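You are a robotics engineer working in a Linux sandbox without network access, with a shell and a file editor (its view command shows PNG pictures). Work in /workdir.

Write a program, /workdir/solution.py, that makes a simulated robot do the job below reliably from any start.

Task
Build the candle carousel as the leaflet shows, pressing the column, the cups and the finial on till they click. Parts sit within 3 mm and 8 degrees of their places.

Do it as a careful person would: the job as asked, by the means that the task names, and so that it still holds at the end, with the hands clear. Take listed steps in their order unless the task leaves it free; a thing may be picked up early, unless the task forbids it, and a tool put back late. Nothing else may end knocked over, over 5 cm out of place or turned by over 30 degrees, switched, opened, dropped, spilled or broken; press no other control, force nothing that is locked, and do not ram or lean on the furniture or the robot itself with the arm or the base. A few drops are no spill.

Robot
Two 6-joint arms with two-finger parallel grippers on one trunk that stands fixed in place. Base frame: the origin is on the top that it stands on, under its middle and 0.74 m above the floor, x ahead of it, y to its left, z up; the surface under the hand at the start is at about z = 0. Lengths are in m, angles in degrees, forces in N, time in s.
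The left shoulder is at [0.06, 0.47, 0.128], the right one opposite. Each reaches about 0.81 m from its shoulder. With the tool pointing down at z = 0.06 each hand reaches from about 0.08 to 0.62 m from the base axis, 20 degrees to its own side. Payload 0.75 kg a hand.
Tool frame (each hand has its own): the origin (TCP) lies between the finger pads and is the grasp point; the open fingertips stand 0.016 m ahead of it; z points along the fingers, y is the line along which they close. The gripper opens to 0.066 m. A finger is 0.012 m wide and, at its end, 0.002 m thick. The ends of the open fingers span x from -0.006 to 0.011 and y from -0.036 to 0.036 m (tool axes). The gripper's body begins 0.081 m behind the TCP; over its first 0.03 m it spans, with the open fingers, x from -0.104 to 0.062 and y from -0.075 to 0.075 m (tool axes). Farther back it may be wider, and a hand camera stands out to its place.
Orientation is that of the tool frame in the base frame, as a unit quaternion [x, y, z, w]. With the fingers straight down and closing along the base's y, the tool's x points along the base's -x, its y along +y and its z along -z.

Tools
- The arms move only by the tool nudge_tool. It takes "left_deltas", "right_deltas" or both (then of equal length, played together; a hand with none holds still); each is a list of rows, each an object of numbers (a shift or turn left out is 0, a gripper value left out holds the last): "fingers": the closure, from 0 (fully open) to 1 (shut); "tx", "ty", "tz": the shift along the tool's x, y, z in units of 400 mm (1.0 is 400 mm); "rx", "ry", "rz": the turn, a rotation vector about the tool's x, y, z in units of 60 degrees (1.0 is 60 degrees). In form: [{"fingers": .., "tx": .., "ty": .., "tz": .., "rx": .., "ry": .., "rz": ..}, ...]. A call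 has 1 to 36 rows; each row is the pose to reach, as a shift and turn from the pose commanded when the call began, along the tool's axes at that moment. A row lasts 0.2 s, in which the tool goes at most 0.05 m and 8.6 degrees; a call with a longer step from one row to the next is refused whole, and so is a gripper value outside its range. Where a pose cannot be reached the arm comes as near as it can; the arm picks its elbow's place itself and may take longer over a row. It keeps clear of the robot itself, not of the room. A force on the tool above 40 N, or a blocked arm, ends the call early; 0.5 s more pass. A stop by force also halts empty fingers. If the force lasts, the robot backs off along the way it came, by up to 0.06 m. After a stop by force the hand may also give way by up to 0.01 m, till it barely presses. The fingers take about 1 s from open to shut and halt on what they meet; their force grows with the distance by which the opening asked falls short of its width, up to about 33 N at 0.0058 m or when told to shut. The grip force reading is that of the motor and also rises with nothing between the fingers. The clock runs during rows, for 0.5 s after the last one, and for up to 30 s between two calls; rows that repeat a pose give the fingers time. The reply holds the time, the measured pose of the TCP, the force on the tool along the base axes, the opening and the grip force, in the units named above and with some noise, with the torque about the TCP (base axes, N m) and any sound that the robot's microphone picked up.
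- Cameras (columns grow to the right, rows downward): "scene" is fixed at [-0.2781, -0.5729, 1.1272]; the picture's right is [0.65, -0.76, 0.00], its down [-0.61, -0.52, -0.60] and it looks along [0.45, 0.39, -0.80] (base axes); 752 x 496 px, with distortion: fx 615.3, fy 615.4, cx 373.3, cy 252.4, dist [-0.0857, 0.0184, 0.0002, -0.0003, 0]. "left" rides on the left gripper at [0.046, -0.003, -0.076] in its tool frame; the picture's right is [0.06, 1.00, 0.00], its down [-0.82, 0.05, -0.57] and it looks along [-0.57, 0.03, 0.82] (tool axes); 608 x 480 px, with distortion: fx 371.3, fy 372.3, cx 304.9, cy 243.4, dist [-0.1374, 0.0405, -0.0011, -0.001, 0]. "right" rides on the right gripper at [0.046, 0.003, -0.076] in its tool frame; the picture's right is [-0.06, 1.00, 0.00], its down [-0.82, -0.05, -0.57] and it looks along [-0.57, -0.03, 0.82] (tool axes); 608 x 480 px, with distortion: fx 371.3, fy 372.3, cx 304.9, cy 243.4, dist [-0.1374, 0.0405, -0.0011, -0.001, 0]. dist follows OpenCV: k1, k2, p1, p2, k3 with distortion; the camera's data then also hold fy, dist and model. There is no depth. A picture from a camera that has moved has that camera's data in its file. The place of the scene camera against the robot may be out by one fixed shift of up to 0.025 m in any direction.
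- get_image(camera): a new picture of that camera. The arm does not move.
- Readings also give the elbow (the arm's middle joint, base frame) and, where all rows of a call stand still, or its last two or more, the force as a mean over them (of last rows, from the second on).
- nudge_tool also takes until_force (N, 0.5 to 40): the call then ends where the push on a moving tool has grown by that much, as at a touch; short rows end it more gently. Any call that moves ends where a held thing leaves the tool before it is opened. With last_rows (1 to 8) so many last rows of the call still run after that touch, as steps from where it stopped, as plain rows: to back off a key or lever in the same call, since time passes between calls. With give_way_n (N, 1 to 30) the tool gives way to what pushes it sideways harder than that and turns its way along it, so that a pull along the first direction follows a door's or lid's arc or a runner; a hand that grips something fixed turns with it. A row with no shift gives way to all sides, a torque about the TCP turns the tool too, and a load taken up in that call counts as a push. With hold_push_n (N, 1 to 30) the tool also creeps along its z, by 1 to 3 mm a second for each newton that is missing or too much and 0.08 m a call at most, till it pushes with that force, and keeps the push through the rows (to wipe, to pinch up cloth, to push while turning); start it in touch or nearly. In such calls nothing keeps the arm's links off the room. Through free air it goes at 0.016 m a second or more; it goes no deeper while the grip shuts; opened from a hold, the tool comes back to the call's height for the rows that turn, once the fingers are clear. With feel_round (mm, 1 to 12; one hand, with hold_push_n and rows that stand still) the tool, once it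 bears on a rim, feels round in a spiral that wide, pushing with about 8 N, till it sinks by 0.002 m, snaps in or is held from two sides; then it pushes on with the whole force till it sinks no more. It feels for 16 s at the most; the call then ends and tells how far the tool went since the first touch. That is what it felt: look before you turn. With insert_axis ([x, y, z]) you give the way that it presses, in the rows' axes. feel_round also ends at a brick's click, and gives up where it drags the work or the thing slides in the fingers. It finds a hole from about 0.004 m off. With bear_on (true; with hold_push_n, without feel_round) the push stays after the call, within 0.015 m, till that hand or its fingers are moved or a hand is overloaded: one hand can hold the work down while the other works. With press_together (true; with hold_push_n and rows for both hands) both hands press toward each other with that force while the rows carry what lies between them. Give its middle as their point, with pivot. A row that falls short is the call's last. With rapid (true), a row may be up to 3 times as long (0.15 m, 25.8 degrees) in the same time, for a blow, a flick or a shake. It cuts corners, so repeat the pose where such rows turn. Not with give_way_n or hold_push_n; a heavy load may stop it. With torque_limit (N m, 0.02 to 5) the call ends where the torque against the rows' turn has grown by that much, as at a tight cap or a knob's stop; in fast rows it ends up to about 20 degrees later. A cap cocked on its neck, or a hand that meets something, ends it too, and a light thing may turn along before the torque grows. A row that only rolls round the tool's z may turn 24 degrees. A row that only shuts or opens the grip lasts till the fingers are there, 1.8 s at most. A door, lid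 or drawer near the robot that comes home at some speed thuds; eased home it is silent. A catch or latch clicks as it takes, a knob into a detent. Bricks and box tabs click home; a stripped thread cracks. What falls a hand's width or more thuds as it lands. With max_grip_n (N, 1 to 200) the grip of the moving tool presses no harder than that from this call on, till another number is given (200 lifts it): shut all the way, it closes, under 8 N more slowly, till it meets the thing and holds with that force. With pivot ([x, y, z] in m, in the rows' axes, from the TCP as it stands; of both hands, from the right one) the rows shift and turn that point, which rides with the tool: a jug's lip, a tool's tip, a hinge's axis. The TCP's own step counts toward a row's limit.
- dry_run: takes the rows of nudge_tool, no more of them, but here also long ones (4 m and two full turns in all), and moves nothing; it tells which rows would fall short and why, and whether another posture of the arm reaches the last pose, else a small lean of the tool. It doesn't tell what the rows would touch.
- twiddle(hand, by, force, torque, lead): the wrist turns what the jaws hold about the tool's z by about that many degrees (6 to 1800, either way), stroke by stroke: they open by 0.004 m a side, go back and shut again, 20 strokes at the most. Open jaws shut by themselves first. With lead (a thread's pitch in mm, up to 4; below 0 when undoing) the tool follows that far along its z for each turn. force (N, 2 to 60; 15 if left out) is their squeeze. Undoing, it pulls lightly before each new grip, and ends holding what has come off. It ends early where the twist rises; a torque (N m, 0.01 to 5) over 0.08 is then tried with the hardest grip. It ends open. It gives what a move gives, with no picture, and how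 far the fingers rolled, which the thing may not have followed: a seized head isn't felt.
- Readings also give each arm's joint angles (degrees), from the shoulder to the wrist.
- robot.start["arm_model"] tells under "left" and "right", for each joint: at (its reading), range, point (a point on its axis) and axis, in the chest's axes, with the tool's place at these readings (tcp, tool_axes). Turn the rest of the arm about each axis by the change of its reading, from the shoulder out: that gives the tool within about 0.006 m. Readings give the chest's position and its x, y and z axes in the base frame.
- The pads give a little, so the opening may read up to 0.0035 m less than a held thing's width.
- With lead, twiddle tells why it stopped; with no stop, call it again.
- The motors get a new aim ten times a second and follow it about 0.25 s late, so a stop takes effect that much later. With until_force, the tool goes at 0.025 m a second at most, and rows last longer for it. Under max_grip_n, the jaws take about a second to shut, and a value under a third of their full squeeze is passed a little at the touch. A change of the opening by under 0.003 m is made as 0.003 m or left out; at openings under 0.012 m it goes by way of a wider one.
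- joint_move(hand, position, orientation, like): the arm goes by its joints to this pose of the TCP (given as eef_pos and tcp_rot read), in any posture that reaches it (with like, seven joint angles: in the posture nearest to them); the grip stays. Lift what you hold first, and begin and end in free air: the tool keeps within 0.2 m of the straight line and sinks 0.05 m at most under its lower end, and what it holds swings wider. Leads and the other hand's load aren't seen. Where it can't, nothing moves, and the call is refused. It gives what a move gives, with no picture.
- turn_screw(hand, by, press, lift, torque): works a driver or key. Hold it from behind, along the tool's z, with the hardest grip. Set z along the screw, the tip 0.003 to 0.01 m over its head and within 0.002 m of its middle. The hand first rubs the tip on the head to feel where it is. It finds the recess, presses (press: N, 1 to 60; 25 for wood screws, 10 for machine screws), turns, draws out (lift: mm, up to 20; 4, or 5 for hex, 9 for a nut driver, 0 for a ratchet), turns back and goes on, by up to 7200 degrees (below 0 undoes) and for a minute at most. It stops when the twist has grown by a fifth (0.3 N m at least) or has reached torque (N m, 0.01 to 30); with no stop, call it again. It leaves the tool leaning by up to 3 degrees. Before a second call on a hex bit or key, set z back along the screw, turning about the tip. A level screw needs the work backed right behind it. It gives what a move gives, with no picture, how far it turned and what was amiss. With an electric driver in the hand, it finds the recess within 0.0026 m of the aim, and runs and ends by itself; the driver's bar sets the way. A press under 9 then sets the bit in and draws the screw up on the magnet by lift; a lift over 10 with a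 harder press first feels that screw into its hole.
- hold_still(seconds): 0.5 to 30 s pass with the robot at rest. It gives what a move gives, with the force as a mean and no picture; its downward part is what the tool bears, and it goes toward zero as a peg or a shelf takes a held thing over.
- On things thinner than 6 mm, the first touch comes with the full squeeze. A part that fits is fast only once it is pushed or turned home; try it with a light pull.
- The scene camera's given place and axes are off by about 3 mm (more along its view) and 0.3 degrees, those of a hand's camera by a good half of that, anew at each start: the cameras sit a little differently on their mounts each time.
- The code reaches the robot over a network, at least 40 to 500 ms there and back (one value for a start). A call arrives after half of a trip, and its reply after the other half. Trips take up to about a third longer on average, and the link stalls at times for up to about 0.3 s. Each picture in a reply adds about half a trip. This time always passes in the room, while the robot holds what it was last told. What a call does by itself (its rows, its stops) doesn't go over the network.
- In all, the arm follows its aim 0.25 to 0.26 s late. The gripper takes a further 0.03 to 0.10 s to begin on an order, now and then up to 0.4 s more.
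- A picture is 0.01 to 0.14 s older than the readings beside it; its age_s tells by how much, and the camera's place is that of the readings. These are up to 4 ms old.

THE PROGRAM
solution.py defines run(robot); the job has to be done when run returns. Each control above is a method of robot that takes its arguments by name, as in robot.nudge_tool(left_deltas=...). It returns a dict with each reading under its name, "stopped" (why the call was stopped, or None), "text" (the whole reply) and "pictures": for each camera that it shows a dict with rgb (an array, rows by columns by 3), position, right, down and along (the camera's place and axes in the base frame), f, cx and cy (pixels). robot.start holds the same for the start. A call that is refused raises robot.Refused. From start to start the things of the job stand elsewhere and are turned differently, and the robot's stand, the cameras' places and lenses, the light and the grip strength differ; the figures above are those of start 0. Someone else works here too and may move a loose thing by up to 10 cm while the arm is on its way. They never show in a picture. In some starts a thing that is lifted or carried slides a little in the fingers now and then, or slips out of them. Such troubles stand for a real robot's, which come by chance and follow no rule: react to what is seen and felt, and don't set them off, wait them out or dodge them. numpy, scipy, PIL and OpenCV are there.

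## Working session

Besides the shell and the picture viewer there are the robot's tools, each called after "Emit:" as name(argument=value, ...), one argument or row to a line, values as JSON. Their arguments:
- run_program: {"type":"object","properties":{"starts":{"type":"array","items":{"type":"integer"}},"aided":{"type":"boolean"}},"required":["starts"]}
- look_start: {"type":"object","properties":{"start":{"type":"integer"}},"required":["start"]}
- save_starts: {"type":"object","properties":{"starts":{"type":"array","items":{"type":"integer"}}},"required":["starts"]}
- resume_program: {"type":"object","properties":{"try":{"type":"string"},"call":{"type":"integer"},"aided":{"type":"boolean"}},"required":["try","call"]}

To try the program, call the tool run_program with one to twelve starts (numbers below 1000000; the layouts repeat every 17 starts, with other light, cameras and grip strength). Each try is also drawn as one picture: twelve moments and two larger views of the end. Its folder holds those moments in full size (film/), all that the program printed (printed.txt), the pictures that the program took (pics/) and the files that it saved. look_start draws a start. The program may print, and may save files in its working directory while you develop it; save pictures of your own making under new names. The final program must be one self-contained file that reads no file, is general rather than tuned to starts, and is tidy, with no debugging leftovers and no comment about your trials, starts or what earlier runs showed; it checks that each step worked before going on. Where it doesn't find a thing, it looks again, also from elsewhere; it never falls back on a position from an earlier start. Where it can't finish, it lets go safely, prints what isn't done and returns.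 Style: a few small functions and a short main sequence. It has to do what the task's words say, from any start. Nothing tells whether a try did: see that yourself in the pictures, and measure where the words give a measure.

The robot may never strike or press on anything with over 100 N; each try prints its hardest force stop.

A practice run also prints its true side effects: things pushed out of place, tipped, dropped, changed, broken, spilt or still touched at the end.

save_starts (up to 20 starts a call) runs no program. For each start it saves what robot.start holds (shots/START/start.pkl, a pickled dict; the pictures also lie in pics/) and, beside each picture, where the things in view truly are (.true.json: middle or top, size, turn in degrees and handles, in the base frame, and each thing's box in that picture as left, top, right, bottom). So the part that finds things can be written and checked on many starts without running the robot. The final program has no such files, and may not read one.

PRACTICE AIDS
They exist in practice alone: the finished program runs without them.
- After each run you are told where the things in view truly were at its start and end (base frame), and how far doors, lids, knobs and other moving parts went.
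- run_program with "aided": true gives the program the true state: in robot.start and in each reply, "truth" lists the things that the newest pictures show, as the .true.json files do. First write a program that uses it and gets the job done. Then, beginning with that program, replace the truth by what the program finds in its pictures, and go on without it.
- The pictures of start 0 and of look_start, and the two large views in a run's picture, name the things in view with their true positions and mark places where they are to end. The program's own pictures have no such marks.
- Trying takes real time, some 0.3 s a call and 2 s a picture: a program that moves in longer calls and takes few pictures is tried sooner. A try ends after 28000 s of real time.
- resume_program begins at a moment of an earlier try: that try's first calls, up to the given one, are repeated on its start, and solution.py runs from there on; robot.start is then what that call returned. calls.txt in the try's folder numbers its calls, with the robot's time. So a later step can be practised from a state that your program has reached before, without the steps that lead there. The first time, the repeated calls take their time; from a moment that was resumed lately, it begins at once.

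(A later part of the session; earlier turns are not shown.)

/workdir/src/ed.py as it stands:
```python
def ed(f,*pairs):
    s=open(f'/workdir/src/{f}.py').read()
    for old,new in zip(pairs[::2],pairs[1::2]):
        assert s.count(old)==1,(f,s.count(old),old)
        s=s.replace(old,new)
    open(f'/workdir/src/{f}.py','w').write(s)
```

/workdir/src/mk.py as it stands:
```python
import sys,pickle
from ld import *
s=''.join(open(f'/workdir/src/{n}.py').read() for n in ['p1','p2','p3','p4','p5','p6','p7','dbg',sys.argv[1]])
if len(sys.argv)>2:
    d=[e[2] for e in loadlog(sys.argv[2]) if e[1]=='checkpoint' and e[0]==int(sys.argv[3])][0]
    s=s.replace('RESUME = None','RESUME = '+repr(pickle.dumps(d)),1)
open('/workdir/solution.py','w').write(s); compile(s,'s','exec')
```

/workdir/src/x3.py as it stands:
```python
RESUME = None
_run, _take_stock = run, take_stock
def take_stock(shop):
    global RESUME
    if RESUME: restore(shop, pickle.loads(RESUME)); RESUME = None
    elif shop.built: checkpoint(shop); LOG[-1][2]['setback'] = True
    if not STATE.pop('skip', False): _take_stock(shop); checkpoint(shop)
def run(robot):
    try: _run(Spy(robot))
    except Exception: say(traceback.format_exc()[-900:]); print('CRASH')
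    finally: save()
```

```bash
cd /workdir/src; wc -l p?.py dbg.py x3.py mk.py ed.py ld.py; cat p1.py
```

```text
  309 p1.py
   96 p2.py
  257 p3.py
  174 p4.py
  309 p5.py
  314 p6.py
  133 p7.py
   13 pk.py
   57 dbg.py
   11 x3.py
    7 mk.py
    6 ed.py
   61 ld.py
 1747 total
"""Builds the candle carousel with two arms, guided by the hand cameras.

Poses are 4x4 matrices in the base frame, lengths are metres, angles degrees.
"""
import contextlib
import copy
import functools
import itertools
from dataclasses import dataclass, field

import cv2
import numpy as np
from scipy.optimize import least_squares, linear_sum_assignment
from scipy.spatial import ConvexHull, cKDTree
from scipy.spatial.transform import Rotation

inv, norm = np.linalg.inv, np.linalg.norm
MM = 0.001


class Setback(Exception):
    """A step did not work, so things have to be looked at anew."""


# ---------------------------------------------------------------- geometry

def turn(axis, degrees):
    i, j = {"x": (1, 2), "y": (2, 0), "z": (0, 1)}[axis]
    angle = np.radians(degrees)
    pose = np.zeros(np.shape(angle) + (4, 4)) + np.eye(4)
    pose[..., i, i] = pose[..., j, j] = np.cos(angle)
    pose[..., j, i], pose[..., i, j] = np.sin(angle), -np.sin(angle)
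    return pose


def shift(x=0.0, y=0.0, z=0.0):
    pose = np.eye(4)
    pose[:3, 3] = x, y, z
    return pose


def motion(six):
    """Pose from a shift and a rotation vector."""
    pose = shift(*six[:3])
    pose[:3, :3] = Rotation.from_rotvec(six[3:], degrees=True).as_matrix()
    return pose


def rotation_vector(pose):
    return Rotation.from_matrix(pose[..., :3, :3]).as_rotvec(degrees=True)


def apply(pose, points):
    return np.asarray(points) @ np.swapaxes(pose[..., :3, :3], -1, -2) + pose[..., None, :3, 3]


def placed(pose, pieces):
    return [apply(pose, piece) for piece in pieces]


def heading(vector):
    return np.degrees(np.arctan2(vector[1], vector[0]))


def wrap(angle, period=360):
    return (angle + period / 2) % period - period / 2


def tilt(pose):
    return np.degrees(np.arccos(np.clip(pose[2, 2], -1, 1)))


def ring(radius, z, count, first=0):
    angles = np.radians(first + np.arange(count) * 360 / count)
    return np.c_[radius * np.cos(angles), radius * np.sin(angles), np.full(count, z)]


def pointing_down(azimuth, lean):
    """Tool axes with the fingers down, their tips swung toward the azimuth by lean."""
    return turn("z", azimuth) @ turn("y", 180 - lean)


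# -------------------------------------------------------------------- arms

ELBOW, FOREARM, HAND = np.array([0.05955, 0, 0.3]), 0.3, 0.1997
JOINT_RANGE = np.array([[-100, -85, 24, -150, 12, -170], [100, 66, 165, 150, 121, 170]])
JOINT_SAG = np.array([0, 0.15, 0.17, 0.75, 0.25, 0])            # degrees per N m of own weight
JOINT_PLAY = np.array([0.3, 0.72, 0.5, 0.12, 0.08, 0.26])       # lag by friction, degrees
JOINT_GIVE = np.array([1.3, 0.22, 0.25, 1.1, 0.37, 1.5])        # degrees per N m of outer load
TRIM_GAIN = np.repeat([0.5, 0.25], 3)                           # share of a miss that is taken for a lasting one
ERROR_SPREAD = np.repeat([3, 0.5, 10 * MM, 0.5, 1.5 * MM, 0.2], [6, 6, 3, 3, 3, 3])


def link_frames(sign, joints):
    """Frames of the six joints and of the tool, from the shoulder."""
    links = [np.eye(4), np.eye(4), shift(*ELBOW), shift(z=FOREARM), np.eye(4), np.eye(4)]
    frames = [np.eye(4)]
    for link, axis, angle in zip(links, "zyyzyz", np.moveaxis(joints, -1, 0)):
        frames.append(frames[-1] @ link @ turn(axis, angle * sign if axis == "z" else angle))
    return np.stack(frames[1:] + [frames[-1] @ shift(z=HAND)], -3)


def joint_angles(sign, tool):
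    """Joint angles that bring the tool to a pose seen from the shoulder; NaN out of reach."""
    x, y, z = np.moveaxis(tool[..., :3, 3] - HAND * tool[..., :3, 2], -1, 0)
    upper, crook = norm(ELBOW), np.arctan2(ELBOW[0], ELBOW[2])
    cosine = (x * x + y * y + z * z - upper ** 2 - FOREARM ** 2) / (2 * upper * FOREARM)
    bend = np.arccos(np.where(abs(cosine) < 1, cosine, np.nan))
    rise = np.arctan2(np.hypot(x, y), z) - np.arctan2(FOREARM * np.sin(bend), upper + FOREARM * cosine)
    waist, shoulder, elbow = np.degrees([np.arctan2(y, x), rise - crook, bend + crook])
    wrist = turn("y", -shoulder - elbow) @ turn("z", -waist) @ tool
    roll = np.degrees(np.arctan2(wrist[..., 1, 2], wrist[..., 0, 2]))
    pitch = np.degrees(np.arccos(np.clip(wrist[..., 2, 2], -1, 1)))
    spin = np.degrees(np.arctan2(wrist[..., 2, 1], -wrist[..., 2, 0]))
    return np.stack([sign * waist, shoulder, elbow, sign * roll, pitch, sign * spin], -1)


def joint_axes(sign, frames):
    return np.where(np.array([1, 0, 0, 1, 0, 1])[:, None], sign * frames[..., :6, :3, 2], frames[..., :6, :3, 1])


def jacobian(sign, frames, point):
    """How far a point that rides on the tool moves per radian of each joint (6 x 3)."""
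    return np.cross(joint_axes(sign, frames), point[..., None, :] - frames[..., :6, :3, 3])


def weight_torque(sign, joints):
    frames = link_frames(sign, joints)
    masses = [(1, ELBOW / 2), (2, [0, 0, FOREARM / 2]), (6, [-0.02, 0, -0.11])]
    return sum(-0.8 * 9.81 * (np.arange(6) <= link)
               * jacobian(sign, frames, apply(frames[..., link, :, :], [centre])[..., 0, :])[..., 2]
               for link, centre in masses)


def in_range(joints, leeway=0):
    return np.all((joints >= JOINT_RANGE[0] - leeway) & (joints <= JOINT_RANGE[1] + leeway), -1)


def subdivide(waypoints, step):
    legs = [np.linspace(a, b, int(abs(b - a).max() / step) + 2)[1:] for a, b in zip(waypoints, waypoints[1:])]
    return np.concatenate([waypoints[:1]] + legs)


def camera_pose(picture):
    pose = shift(*picture["position"])
    pose[:3, :3] = Rotation.from_matrix(np.transpose([picture[k] for k in ("right", "down", "along")])).as_matrix()
    return pose


class Arm:
    """One arm, moved and read in true poses: its calibration, sag and friction are allowed for."""

    def __init__(self, robot, side):
        self.robot, self.side, self.reply = robot, side, robot.start
        self.sign = -1 if side == "left" else 1
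        self.shoulder = shift(0.06, -0.47 * self.sign, 0.128)
        self.mount = inv(self.read_pose()) @ camera_pose(robot.start["pictures"][side])
        self.errors = np.zeros(len(ERROR_SPREAD))   # joint offsets, joint give, base pose, camera pose
        self.jaws = np.eye(4)                       # the fingers' true frame on the wrist's tool frame
        self.trim, self.rising = np.zeros(6), np.zeros(6, bool)
        self.load, self.clicked = None, False       # the part in the hand, posed in the tool frame
        self.aim, self.aim_known = self.read_joints(self.read_pose()), False

    def read(self, name):
        return self.reply[f"{self.side}_{name}"]

    def read_pose(self):
        return motion(np.r_[self.read("eef_pos"), Rotation.from_quat(self.read("tcp_rot")).as_rotvec(degrees=True)])

    def read_joints(self, read_pose):
        return joint_angles(self.sign, inv(self.shoulder) @ read_pose)

    def misreading(self, joints):
        return self.errors[:6] + self.errors[6:12] * weight_torque(self.sign, joints)

    def base(self):
        return self.shoulder @ motion(self.errors[12:18])

    def frames(self, joints):
        frames = self.base() @ link_frames(self.sign, joints)
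        frames[..., -1, :, :] = frames[..., -1, :, :] @ self.jaws
        return frames

    def solve(self, tool):
        return joint_angles(self.sign, inv(self.base()) @ tool @ inv(self.jaws))

    def reach(self, tools):
        joints = self.solve(tools)
        if not in_range(joints, 3).all():
            raise Setback(f"the {self.side} arm does not reach that far")
        return joints

    def joints(self):
        read = self.read_joints(self.read_pose())
        return read + self.misreading(read)

    def tool(self):
        return self.frames(self.joints())[-1]

    def lens(self):
        """The camera's pose on the tool."""
        return inv(self.jaws) @ motion(self.errors[18:]) @ self.mount

    def true_camera(self, given):
        read = self.read_joints(given @ inv(self.mount))
        return self.frames(read + self.misreading(read))[..., -1, :, :] @ self.lens()

    def ideal_aim(self, joints):
        """What a frictionless arm would have to be told to stand at these joint angles."""
        read = joints - self.misreading(joints - self.misreading(joints))
        return read - JOINT_SAG * weight_torque(self.sign, read)

    def call(self, rows, **options):
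        self.reply = self.robot.nudge_tool(**{self.side + "_deltas": rows}, **options)
        self.clicked |= "snap" in self.reply["text"] or "click" in self.reply["text"]
        if self.reply["stopped"]:
            self.aim, self.aim_known = self.ideal_aim(self.joints()), False
            raise Setback(f"the {self.side} arm was stopped: {self.reply['stopped']}")

    def send(self, aims, pace=1.0, rest=0):
        """Plays a path of aimed joint angles as rows."""
        aims = subdivide(np.vstack([self.aim, aims]), 0.5)
        poses = link_frames(self.sign, aims)[:, -1]
        steps = inv(poses[:-1]) @ poses[1:]
        length = np.maximum(norm(steps[:, :3, 3], axis=1) / 0.036, norm(rotation_vector(steps), axis=1) / 6)
        marks = [*np.flatnonzero(np.diff(np.r_[0, np.cumsum(length / pace) // 1])[:-1]) + 1] + [-1] * (1 + rest)
        for first in range(0, len(marks), 16):
            chunk = marks[first:first + 16]
            deltas = inv(link_frames(self.sign, self.aim)[-1]) @ poses[chunk]
            rows = np.c_[deltas[:, :3, 3] / 0.4, rotation_vector(deltas) / 60].tolist()
            self.call([dict(zip(("tx", "ty", "tz", "rx", "ry", "rz"), row)) for row in rows])
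            self.aim = aims[chunk[-1]]

    def follow(self, path, pace=1.0, rest=0):
        """Moves through true joint angles, leading each joint by its friction lag."""
        lags = []
        for step in np.diff(np.vstack([self.joints(), path]), axis=0):
            self.rising = np.where(abs(step) > 0.02, step > 0, self.rising)
            lags.append(np.where(self.rising, JOINT_PLAY, -JOINT_PLAY) + self.trim)
        self.send(self.ideal_aim(np.array(path)) + lags, pace, rest)

    def glide(self, goal, pace=0.5):
        """Moves the tool straight to a pose."""
        start = self.tool()
        change = np.r_[(inv(start) @ goal)[:3, 3], rotation_vector(inv(start) @ goal)]
        shares = np.linspace(0, 1, int(norm(change[:3]) / 0.01) + 2)[1:]
        self.follow(self.reach(start @ np.array([motion(share * change) for share in shares])), pace, rest=1)

    def correct(self, goal, point):
        """One step toward a tool pose; the stiffly running joints move only as far as this point needs them."""
        joints = self.joints()
        frames, wanted = self.frames(joints), self.reach(goal) - joints
        effect = np.c_[np.radians(jacobian(self.sign, frames, apply(frames[-1], [point])[0])) * [1, 1, 0.4] / MM,
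                       0.4 * joint_axes(self.sign, frames)]
        options = []
        for moving in (np.array(big + (True,) * 3) for big in itertools.product((False, True), repeat=3)):
            steps = np.linalg.lstsq(effect.T * moving, wanted @ effect, rcond=1e-3)[0] * moving
            doubt = moving * np.where((steps > 0) == self.rising, 0.08, 0.16) * norm(effect, axis=1)
            options.append((norm(np.r_[(wanted - steps) @ effect, doubt[:3]]), moving, steps))
        _, moving, steps = min(options, key=lambda option: option[0])
        self.rising = np.where(moving, steps > 0, self.rising)
        lead = np.where(self.rising, JOINT_PLAY, -JOINT_PLAY) * np.where(moving, 0.8, 0.3)
        self.send(self.ideal_aim(joints + steps) + lead + self.trim, rest=1)
        self.trim = np.clip(self.trim + moving * TRIM_GAIN * (joints + steps - self.joints()), -0.6, 0.6)

    def settle(self, goal, point=(0, 0, 0), within=0.6 * MM):
        """Corrects till this point of the tool stands where the goal puts it."""
        for attempt in range(8):
            miss = (apply(goal, [point]) - apply(self.tool(), [point]))[0]
            askew = norm(rotation_vector(inv(self.tool()) @ goal))
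            if norm(miss * [1, 1, 0.3]) < within * (1 + attempt / 8) and askew < 1.6:
                return
            self.correct(goal, point)

    def plunger(self, point):
        """Gives a function that sinks the tool from here, steers this point of it aside and bears down on it."""
        joints, tool = self.joints(), self.tool()
        frames = self.frames(joints)
        levers, axes = jacobian(self.sign, frames, apply(tool, [point])[0]), joint_axes(self.sign, frames)
        slope = np.degrees(np.linalg.solve(np.c_[levers, axes].T, [0, 0, -1, 0, 0, 0]))
        willing = np.r_[np.clip(abs(slope[:3]) / 100, 0.1, 1), 1, 1, 1]
        steer = np.degrees(np.linalg.pinv(np.c_[levers, 0.02 * axes].T * willing, 0.06)[:, :2].T * willing)
        start = self.ideal_aim(joints) + np.clip(slope / 100, -0.8, 0.8) * JOINT_PLAY + self.trim
        self.rising = slope > 0

        def plunge(depth, aside=(0, 0), force=0):
            self.send(start + slope * depth + aside @ steer - JOINT_GIVE * levers[:, 2] * force, 0.3, rest=1)
        return plunge

    def relax(self):
        """Takes the push off the tool."""
        self.send(self.ideal_aim(self.joints()) + self.trim, 0.3)

    def resume_aim(self):
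        """Ties the aim to a known pose again; the hand has to be in free air."""
        if not self.aim_known:
            aim = self.ideal_aim(self.joints())
            pose = self.shoulder @ link_frames(self.sign, aim)[-1]
            self.reply = self.robot.joint_move(
                hand=self.side, position=pose[:3, 3].tolist(), like=np.insert(aim, 2, 0).tolist(),
                orientation=Rotation.from_matrix(pose[:3, :3]).as_quat().tolist())
            self.aim, self.aim_known = aim, True

    def set_opening(self, width, **options):
        self.call([{"fingers": float(np.clip(1 - width / 0.066, 0, 1))}] * 2, **options)

    def look(self):
        picture = self.robot.get_image(camera=self.side)["pictures"][self.side]
        return View(picture, self)
```

```bash
cd /workdir/src; cat p2.py p3.py
```

```text
# ------------------------------------------------------------------ shapes

def box(xs, ys, zs):
    """Corners of a box given in millimetres."""
    return np.array(list(itertools.product(xs, ys, zs))) * MM


def lathe(*profile):
    """Convex pieces of a turned part given as (height, radius) in millimetres."""
    rings = [ring(radius * MM, height * MM, 32) for height, radius in profile]
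    return [np.r_[low, high] for low, high in zip(rings, rings[1:])]


def skin(pieces, pitch):
    """Points spread over the faces of convex pieces."""
    points = []
    for piece in pieces:
        for corners in piece[ConvexHull(piece, qhull_options="QJ").simplices]:
            count = int(norm(corners - np.roll(corners, 1, 0), axis=1).max() / pitch) + 1
            shares = [(a, b, count - a - b) for a in range(count + 1) for b in range(count + 1 - a)]
            points.append(np.array(shares) @ corners / count)
    points = np.concatenate(pieces + points)
    return points[np.unique((points / pitch).round(), axis=0, return_index=True)[1]]


FINGER = np.r_[box((-3, 8.5), (0, 2), (16,)), box((-22, 28), (2, 26), (-46,)), box((-17, 23), (2, 30), (-72,))]
FINGERTIPS = box((8.2,), (33, -33), (16,))
FINGER_SKIN = np.r_[FINGER, skin([FINGER], 5 * MM)]
HAND_SKIN = skin([box((-18, 22), (-75, 75), (-98, -72)), box((-36, 18), (-25, 25), (-135, -85)),
                  np.r_[box((-104,), (-28, 28), (-96,)), box((-114,), (-28, 28), (-119,)),
                        box((-70, -36), (-28, 28), (-141, -110))],
                  box((22, 62), (-12, 12), (-95, -70)), box((-33, 33), (-35, 35), (-230, -130))], 12 * MM)
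FOREARM_SKIN = skin([box((-32, 32), (-35, 35), (-40, 330))], 16 * MM)


def both_fingers(points, opening):
    return [(points + [0, opening / 2, 0]) * [1, side, 1] for side in (1, -1)]


def patch(radius, height):
    return ring(radius * MM, height * MM, 24)


def lying(*tilts):
    return tuple((lean, 0, 0) for lean in tilts)


@dataclass(eq=False)
class Kind:
    """What one kind of part looks like, in a frame at the middle of its seat with z up."""
    name: str
    colour: tuple                                   # hue, saturation and brightness ranges
    body: list                                      # convex pieces of that colour
    trim: list = field(default_factory=list)        # convex pieces of other colours
    bright: list = field(default_factory=list)      # flat patches that show brighter than their rim
    dark: list = field(default_factory=list)        # flat patches that show darker than their rim
    period: float = 0                               # turn after which it looks the same; 0 if round
    rests: tuple = ((0, 0, 0),)                     # tilt, spin and height of the ways in which the kit holds it
    tumbles: tuple = ()                             # the same for all ways in which it can lie on a flat top

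    def __post_init__(self):
        self.pieces = self.body + self.trim
        self.corners, self.skin = np.concatenate(self.pieces), skin(self.pieces, 6 * MM)
        self.middle = (np.concatenate(self.body).min(0) + np.concatenate(self.body).max(0)) / 2


BOARD = 0.012
PIN_TOPS = np.r_[[[0, 0, 0.036]], ring(0.084, 0.030, 5)]
HUB_HOLES = [turn("z", 30 + 60 * k) @ shift(0.031, 0, 0.018) for k in range(6)]
WALNUT = (10, 27, 0.4, 1, 0.12)
STAR_POINT = np.concatenate([box((x,), (-y, y), (21,)) for x, y in [(0, 0), (50.1, 36.4), (107, 14.8), (113.8, 5.9)]])
BLADE = np.concatenate([box((x,), (-y, y), (-0.7, 0.7))
                        for x, y in [(5.5, 6.1), (73.6, 21.9), (79.1, 19.4), (83.2, 10.5), (85, 3.5)]])

STAR = Kind("star base", WALNUT, [apply(turn("z", 72 * k), STAR_POINT) for k in range(5)],
            bright=[patch(4 if k == 0 else 3, 0) + top for k, top in enumerate(PIN_TOPS)], period=72)
COLUMN = Kind("column", (25, 41, 0.42, 0.85, 0.3),
              lathe((0, 21), (9.7, 21), (16, 15), (26.3, 9.2), (49.8, 12.5), (85.5, 8.5), (133.7, 8.5),
                    (139.4, 10.4), (146.2, 5.4)),
              lathe((146.2, 1.5), (175.8, 1.5), (180, 0.3)), rests=lying(94.4), tumbles=lying(94.4, 0))
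CUP = Kind("cup", (15, 65, 0.55, 1, 0.2),
           lathe((0, 10.9), (12, 10.9)) + lathe((12, 19), (13.5, 19)) + lathe((13.5, 10.3), (29, 10.3)),
           dark=[patch(8.4, 29)], rests=lying(0, 58), tumbles=lying(0, 58, 119, 180))
CANDLE = Kind("candle", (-12, 9, 0.5, 1, 0.25), lathe((0, 7), (62, 7), (70, 2)), lathe((70, 1), (78, 1)),
              rests=((0, 0, 0.008),), tumbles=lying(90, 0))
HUB = Kind("hub", WALNUT, lathe((0, 41.7), (17, 41.7)) + lathe((17, 9), (34, 9)), lathe((34, 3), (42, 3)),
           bright=[patch(3, 42)], dark=[apply(hole, box((-3.6, 3.6), (-3.6, 3.6), (-1.5,))) for hole in HUB_HOLES],
           period=60, tumbles=lying(0, 147))
VANE = Kind("vane", (38, 65, 0.15, 0.52, 0.6),
            [box((-5.5, 5.5), (-5.5, 5.5), (0, 22.7)), apply(shift(z=0.0075) @ turn("x", 30), BLADE)],
            [box((-3.2, 3.2), (-3.2, 3.2), (-16, 0))], period=360, rests=((0, 0, 0.011),),
            tumbles=((90, 100, 0), (90, -100, 0), (146, 71, 0), (38, -70, 0)))
FINIAL = Kind("finial", (41, 62, 0.5, 1, 0.5), lathe((0, 9.1), (9.3, 9.2), (16.4, 11.2), (20.8, 10.9), (44.1, 1.2)),
              rests=lying(82.6), tumbles=lying(82.6, 0, 112.5))


# ------------------------------------------------------------------ vision

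UNKNOWN, FAMILIAR = (6, 6, 5, 8, 8, 12), (3, 3, 2, 3, 3, 4)     # how far poses may be out, in mm and degrees


class View:
    """A hand camera's picture, freed of lens distortion, with the camera's true pose."""

    SIZE = np.array([656, 512])

    def __init__(self, picture, arm):
        self.arm, self.given = arm, camera_pose(picture)
        self.pose, self.focal = arm.true_camera(self.given), picture["f"]
        lens = np.array([[self.focal, 0, picture["cx"]], [0, picture["fy"], picture["cy"]], [0, 0, 1]])
        ideal = np.array([[self.focal, 0, self.SIZE[0] / 2], [0, self.focal, self.SIZE[1] / 2], [0, 0, 1]])
        maps = cv2.initUndistortRectifyMap(lens, np.array(picture["dist"]), None, ideal, self.SIZE, cv2.CV_32FC1)
        self.rgb = cv2.remap(picture["rgb"], *maps, cv2.INTER_CUBIC, borderMode=cv2.BORDER_REPLICATE)
        self.clear = cv2.remap(np.ones(picture["rgb"].shape[:2], np.uint8), *maps, cv2.INTER_NEAREST)
        smooth = cv2.GaussianBlur(self.rgb, (0, 0), 0.7).astype(np.float32) / 255
        self.lab = cv2.cvtColor(smooth, cv2.COLOR_RGB2LAB) * np.float32([0.4, 1, 1])
        self.hsv, self.likenesses = cv2.cvtColor(smooth, cv2.COLOR_RGB2HSV), {}
        for finger in both_fingers(FINGER, arm.read("opening")):
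            self.hide(apply(self.pose @ inv(arm.lens()), finger))

    def silhouette(self, piece):
        return cv2.convexHull(np.clip(self.project(piece), -2000, 2000).round().astype(np.int32))

    def hide(self, piece):
        cv2.fillConvexPoly(self.clear, self.silhouette(piece), 0)
        cv2.polylines(self.clear, [self.silhouette(piece)], True, 0, 8)

    def cover(self, pieces):
        """For each pixel, the top of the highest piece that it shows."""
        tops = np.full(self.clear.shape, -1, np.float32)
        for piece in sorted(pieces, key=lambda piece: piece[:, 2].max()):
            cv2.fillConvexPoly(tops, self.silhouette(piece), float(piece[:, 2].max()))
        return tops

    def at(self, image, pixels):
        x, y = np.moveaxis(np.clip(pixels, 0, self.SIZE - 1).round().astype(int), -1, 0)
        return image[y, x]

    def shows(self, pixels):
        return (self.at(self.clear, pixels) > 0) & np.all((pixels > 3) & (pixels < self.SIZE - 4), -1)

    def likeness(self, kind):
        """How much each pixel has the colour of that kind of part, from 0 to 1."""
        if kind not in self.likenesses:
            hue_low, hue_high, pale, vivid, dim = kind.colour
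            hue, saturation, value = wrap(self.hsv[..., 0]), self.hsv[..., 1], self.hsv[..., 2]
            inside = [(hue - hue_low) / 6, (hue_high - hue) / 6, (saturation - pale) / 0.15,
                      (vivid - saturation) / 0.15 + (vivid == 1), (value - dim) / 0.15]
            self.likenesses[kind] = np.clip(np.min(inside, axis=0) + 0.5, 0, 1).astype(np.float32)
        return self.likenesses[kind]

    def project(self, points):
        local = (points - self.pose[:3, 3]) @ self.pose[:3, :3]
        return local[..., :2] / np.maximum(local[..., 2:], 0.005) * self.focal + self.SIZE / 2

    def project_held(self, points):
        return self.project(apply(self.pose @ inv(self.arm.lens()), points))

    def on_plane(self, pixels, z):
        rays = np.c_[(pixels - self.SIZE / 2) / self.focal, np.ones(len(pixels))] @ self.pose[:3, :3].T
        return self.pose[:3, 3] + rays * (z - self.pose[2, 3]) / np.minimum(rays[:, 2:], -1e-6)


def pin_spots(view):
    """Middles of the small bright spots that lie on reddish wood."""
    red, green, blue = np.moveaxis(view.rgb.astype(np.float32), 2, 0)
    excess = green - cv2.morphologyEx(cv2.GaussianBlur(green, (0, 0), 1), cv2.MORPH_OPEN, np.ones((23, 23)))
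    peak = cv2.dilate(cv2.GaussianBlur(excess, (0, 0), 1.5), np.ones((21, 21)))
    bright = (excess > 0.55 * peak) & (peak > 35) & (red > 0.95 * blue)
    count, labels, stats, centres = cv2.connectedComponentsWithStats(bright.astype(np.uint8))
    wood = (red > 1.2 * green) & (view.clear > 0)
    spots = []
    for label in range(1, count):
        width, height, area = stats[label, 2:]
        if 12 < area < 500 and area > 0.45 * max(width, height) ** 2:
            spot = (labels == label).astype(np.uint8)
            around = cv2.dilate(spot, np.ones((13, 13))) > cv2.dilate(spot, np.ones((7, 7)))
            if wood[around].mean() > 0.7:
                spots.append(centres[label])
    return np.reshape(spots, (-1, 2))


def fingertip_offset(views):
    """How far the open fingers, which show dark in all views of their camera, are from where they are taken to be."""
    grey = np.percentile([view.lab[..., 0] for view in views], 80, axis=0).astype(np.float32)
    window, corners = np.mgrid[-22:22:0.25, -22:22:0.25].T, []
    for guess, inward in zip(views[0].project_held(FINGERTIPS), (-1, 1)):
        levels = sample(grey, guess + window)
        dark = window[levels < np.percentile(levels, [3, 60]).mean()]
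        corners.append(guess + dark[np.argmax(dark @ [inward, -1])])
    fit = least_squares(lambda offset: (views[0].project_held(FINGERTIPS + offset) - corners).ravel(), np.zeros(3))
    return fit.x if abs(fit.fun).max() < 2 and norm(fit.x) < 5 * MM else np.zeros(3)


def sample(image, pixels):
    pixels = pixels.astype(np.float32)
    return cv2.remap(image, pixels[..., 0], pixels[..., 1], cv2.INTER_LINEAR, borderMode=cv2.BORDER_REPLICATE)


def outline(view, pieces, gap=3.0):
    """Points on the rim that these convex pieces show together, with its outward normals in the picture."""
    points, normals, hulls = [np.zeros((0, 3))], [np.zeros((0, 2))], []
    for corners in pieces:
        pixels = np.clip(view.project(corners), -2000, 2000)
        starts = cv2.convexHull(pixels.astype(np.float32), returnPoints=False).ravel()
        ends = np.roll(starts, -1)
        sides = pixels[ends] - pixels[starts]
        lengths = norm(sides, axis=1) + 1e-9
        outward = sides[:, ::-1] * [1, -1] / lengths[:, None]
        hulls.append((outward, (outward * pixels[starts]).sum(1)))
        along = np.arange(gap / 2, lengths.sum(), gap)
        side = np.searchsorted(lengths.cumsum(), along)
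        rest = ((lengths.cumsum()[side] - along) / lengths[side])[:, None]
        points.append(corners[starts[side]] * rest + corners[ends[side]] * (1 - rest))
        normals.append(outward[side])
    points, normals = np.concatenate(points), np.concatenate(normals)
    beyond = view.project(points) + 0.7 * normals
    free = np.ones(len(points), bool)
    for outward, offsets in hulls:
        free &= (beyond @ outward.T - offsets).max(1) > 0
    return points[free], normals[free]


def find_edges(view, likeness, points, normals, polarity, reach):
    """How far out the best edge lies from each outline point, in pixels, and how strong it is."""
    offsets = np.arange(-reach - 2, reach + 2.1, 0.5)
    lines = view.project(points)[:, None] + normals[:, None] * offsets[:, None]
    colours, alike, offsets = sample(view.lab, lines), sample(likeness, lines), offsets[2:-2]
    change = colours[:, :-4] - colours[:, 4:]
    strength = np.maximum(polarity * change[..., 0], 0) if polarity else norm(change, axis=2)
    favour = np.exp(-0.4 * (offsets / reach) ** 2) * (1 if polarity else 1 + 0.8 * (alike[:, :-4] - alike[:, 4:]))
    best, rows = np.clip((strength * favour).argmax(1), 2, len(offsets) - 3), np.arange(len(points))
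    before, peak, after = (strength[rows, best + step] for step in (-2, 0, 2))
    return offsets[best] + np.clip(0.5 * (before - after) / np.minimum(before - 2 * peak + after, -1e-6), -1, 1), peak


def edge_clues(view, members, screens, reach):
    """Visible outline points of (kind, pose) pairs with their normals, gaps to the nearest edge and polarity."""
    cover = view.cover(screens + [piece for kind, pose in members for piece in placed(pose, kind.pieces)])
    clues, total = [np.zeros((0, 8))], 1
    for kind, pose in members:
        for pieces, polarity in [(kind.pieces, 0), (kind.bright, 1), (kind.dark, -1)]:
            points, normals = outline(view, placed(pose, pieces))
            pixels = view.project(points)
            shown = view.shows(pixels) & (view.at(cover, pixels + 2.5 * normals) < points[:, 2] + 1.5 * MM)
            points, normals, total = points[shown], normals[shown], total + len(points)
            if len(points):
                gaps, strengths = find_edges(view, view.likeness(kind), points, normals, polarity, reach)
                clues.append(np.c_[points, normals, gaps, strengths, np.full(len(gaps), polarity)])
    return np.concatenate(clues), total


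def fit_outlines(views, members, frame, spread, reaches, screens=(), mark_weight=1):
    """Finds the motion that lays the outlines of (kind, pose) pairs on the edges in the pictures.

    spread tells how far they may be out: shifts in millimetres and turns in degrees about the frame's axes.
    Gives the motion, the share of the visible outline that was found, and the share that is visible."""
    spread, state = np.array(spread) * [MM, MM, MM, 1, 1, 1], np.zeros(7)

    def change(values):
        return frame @ motion(values[:6] * spread) @ inv(frame)

    for reach in reaches:
        nudges = np.array([change(state + 0.01 * unit) for unit in np.eye(7)[:6]]) @ inv(change(state))
        moved, rows, total = [(kind, change(state) @ pose) for kind, pose in members], [], 0
        for view in views:
            clues, count = edge_clues(view, moved, list(screens), reach)
            points, normals, gaps, strengths, marks = np.split(clues, [3, 5, 6, 7], axis=1)
            slopes = ((view.project(apply(nudges, points)) - view.project(points)) * normals).sum(2).T / 0.01
            rows.append(np.c_[slopes, 0.3 * (marks == 0), gaps, (strengths > 2.5) * np.where(marks, mark_weight, 1)])
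            total += count
        slopes, gaps, weights = np.split(np.concatenate(rows), [7, 8], axis=1)
        gaps, weights, step = gaps[:, 0] - slopes[:, 6] * state[6], weights[:, 0], np.zeros(7)
        for width in np.linspace(reach, 0.4 * reach, 5):
            trust = weights / (1 + ((gaps - slopes @ step) / width) ** 2) ** 2 / (0.7 * reach) ** 2
            step = np.linalg.solve(slopes.T * trust @ slopes + np.eye(7), slopes.T * trust @ gaps - state)
        state += step
    found = (abs(gaps - slopes @ step) < 1) & (weights > 0)
    return change(state), found.sum() / max(len(found), 20), len(found) / total


def fit_pose(views, kind, pose, spread, reaches=(8, 5, 3, 2, 2), screens=()):
    """Fits one part about its middle; gives its pose and the shares of its outline found and visible."""
    middle = shift(*apply(pose, [kind.middle])[0])
    change, share, shown = fit_outlines(views, [(kind, pose)], middle, spread, reaches, screens)
    return change @ pose, share, shown


def at_rest(kind, rest, yaw):
    """The pose of a part that lies in one of its ways with its middle over the origin."""
    lean, spin, height = rest
    pose = turn("z", yaw) @ turn("y", lean) @ turn("z", spin) @ shift(*-kind.middle)
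    return shift(z=height - apply(pose, kind.corners)[:, 2].min()) @ pose


def guesses(view, kind, rests, floor):
    """Rough poses at which the part's outline encloses its colour, the best first."""
    likeness, found = view.likeness(kind), []
    patches = cv2.morphologyEx(((likeness > 0.5) & (view.clear > 0)).astype(np.uint8), cv2.MORPH_OPEN, np.ones((3, 3)))
    count, labels, stats, centres = cv2.connectedComponentsWithStats(cv2.dilate(patches, np.ones((5, 5))))
    rests = [at_rest(kind, rest, yaw) for rest in rests
             for yaw in np.arange(0, 360 if rest[0] % 180 else kind.period or 1, 10)]
    for label in 1 + np.flatnonzero(stats[1:, 4] > 250):
        seeds = np.argwhere(labels[::3, ::3] == label)[:, ::-1] * 3.0
        for rest in rests:
            height = floor + apply(rest, [kind.middle])[0, 2]
            centre = view.on_plane(centres[[label]], height)[0]
            if norm(centre - view.pose[:3, 3]) > 0.55:
                break
            points, normals = outline(view, placed(shift(*centre[:2], floor) @ rest, kind.body))
            picks = np.linspace(0, len(points) - 1, 40).astype(int)
            rim = seeds[:, None] + view.project(points[picks]) - centres[label]
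            shown = view.shows(rim)
            contrast = sample(likeness, rim - 3 * normals[picks]) - sample(likeness, rim + 4 * normals[picks])
            scores = (contrast * shown).sum(1) / np.maximum(shown.sum(1), 32)
            for best in np.argsort(-scores)[:30]:
                if scores[best] > 0.35:
                    found.append((scores[best], shift(*view.on_plane(seeds[[best]], height)[0, :2], floor) @ rest))
    return distinct(kind, found, 0.8)


def distinct(kind, scored, alike=-2):
    """Of (score, pose) pairs, the best ones that lie apart or whose axes are less alike than this."""
    kept = []
    for score, pose in sorted(scored, key=lambda pair: -pair[0]):
        if all(norm(apply(pose - other, [kind.middle])[0, :2]) > 0.025 or pose[:3, 2] @ other[:3, 2] < alike
               for _, other in kept):
            kept.append((score, pose))
    return kept


def sightings(view, kind, rests, floor=0.009):
    """(score, pose) of each part of one kind that a picture seems to show."""
    found = []
    for score, guess in guesses(view, kind, rests, floor)[:14]:
        pose, share, shown = fit_pose([view], kind, guess, UNKNOWN)
        if share > 0.6 and shown > 0.5:
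            found.append((share * shown + 0.3 * score, pose))
    return found


def confirmed(views, kind, found):
    """Poses of the sightings that hold up in all pictures which show them, the surest first."""
    poses = []
    for score, pose in distinct(kind, found):
        shares = np.array([view.shows(view.project(apply(pose, kind.corners))).mean() for view in views])
        seeing = [view for view, share in zip(views, shares) if share >= min(0.6, shares.max())]
        pose, share, _ = fit_pose(seeing, kind, pose, UNKNOWN, reaches=(10, 8, 5, 3, 2, 2))
        if share > 0.6 and score + share > 1.4:
            poses.append((score + share, pose))
    return [pose for _, pose in distinct(kind, poses)]
```

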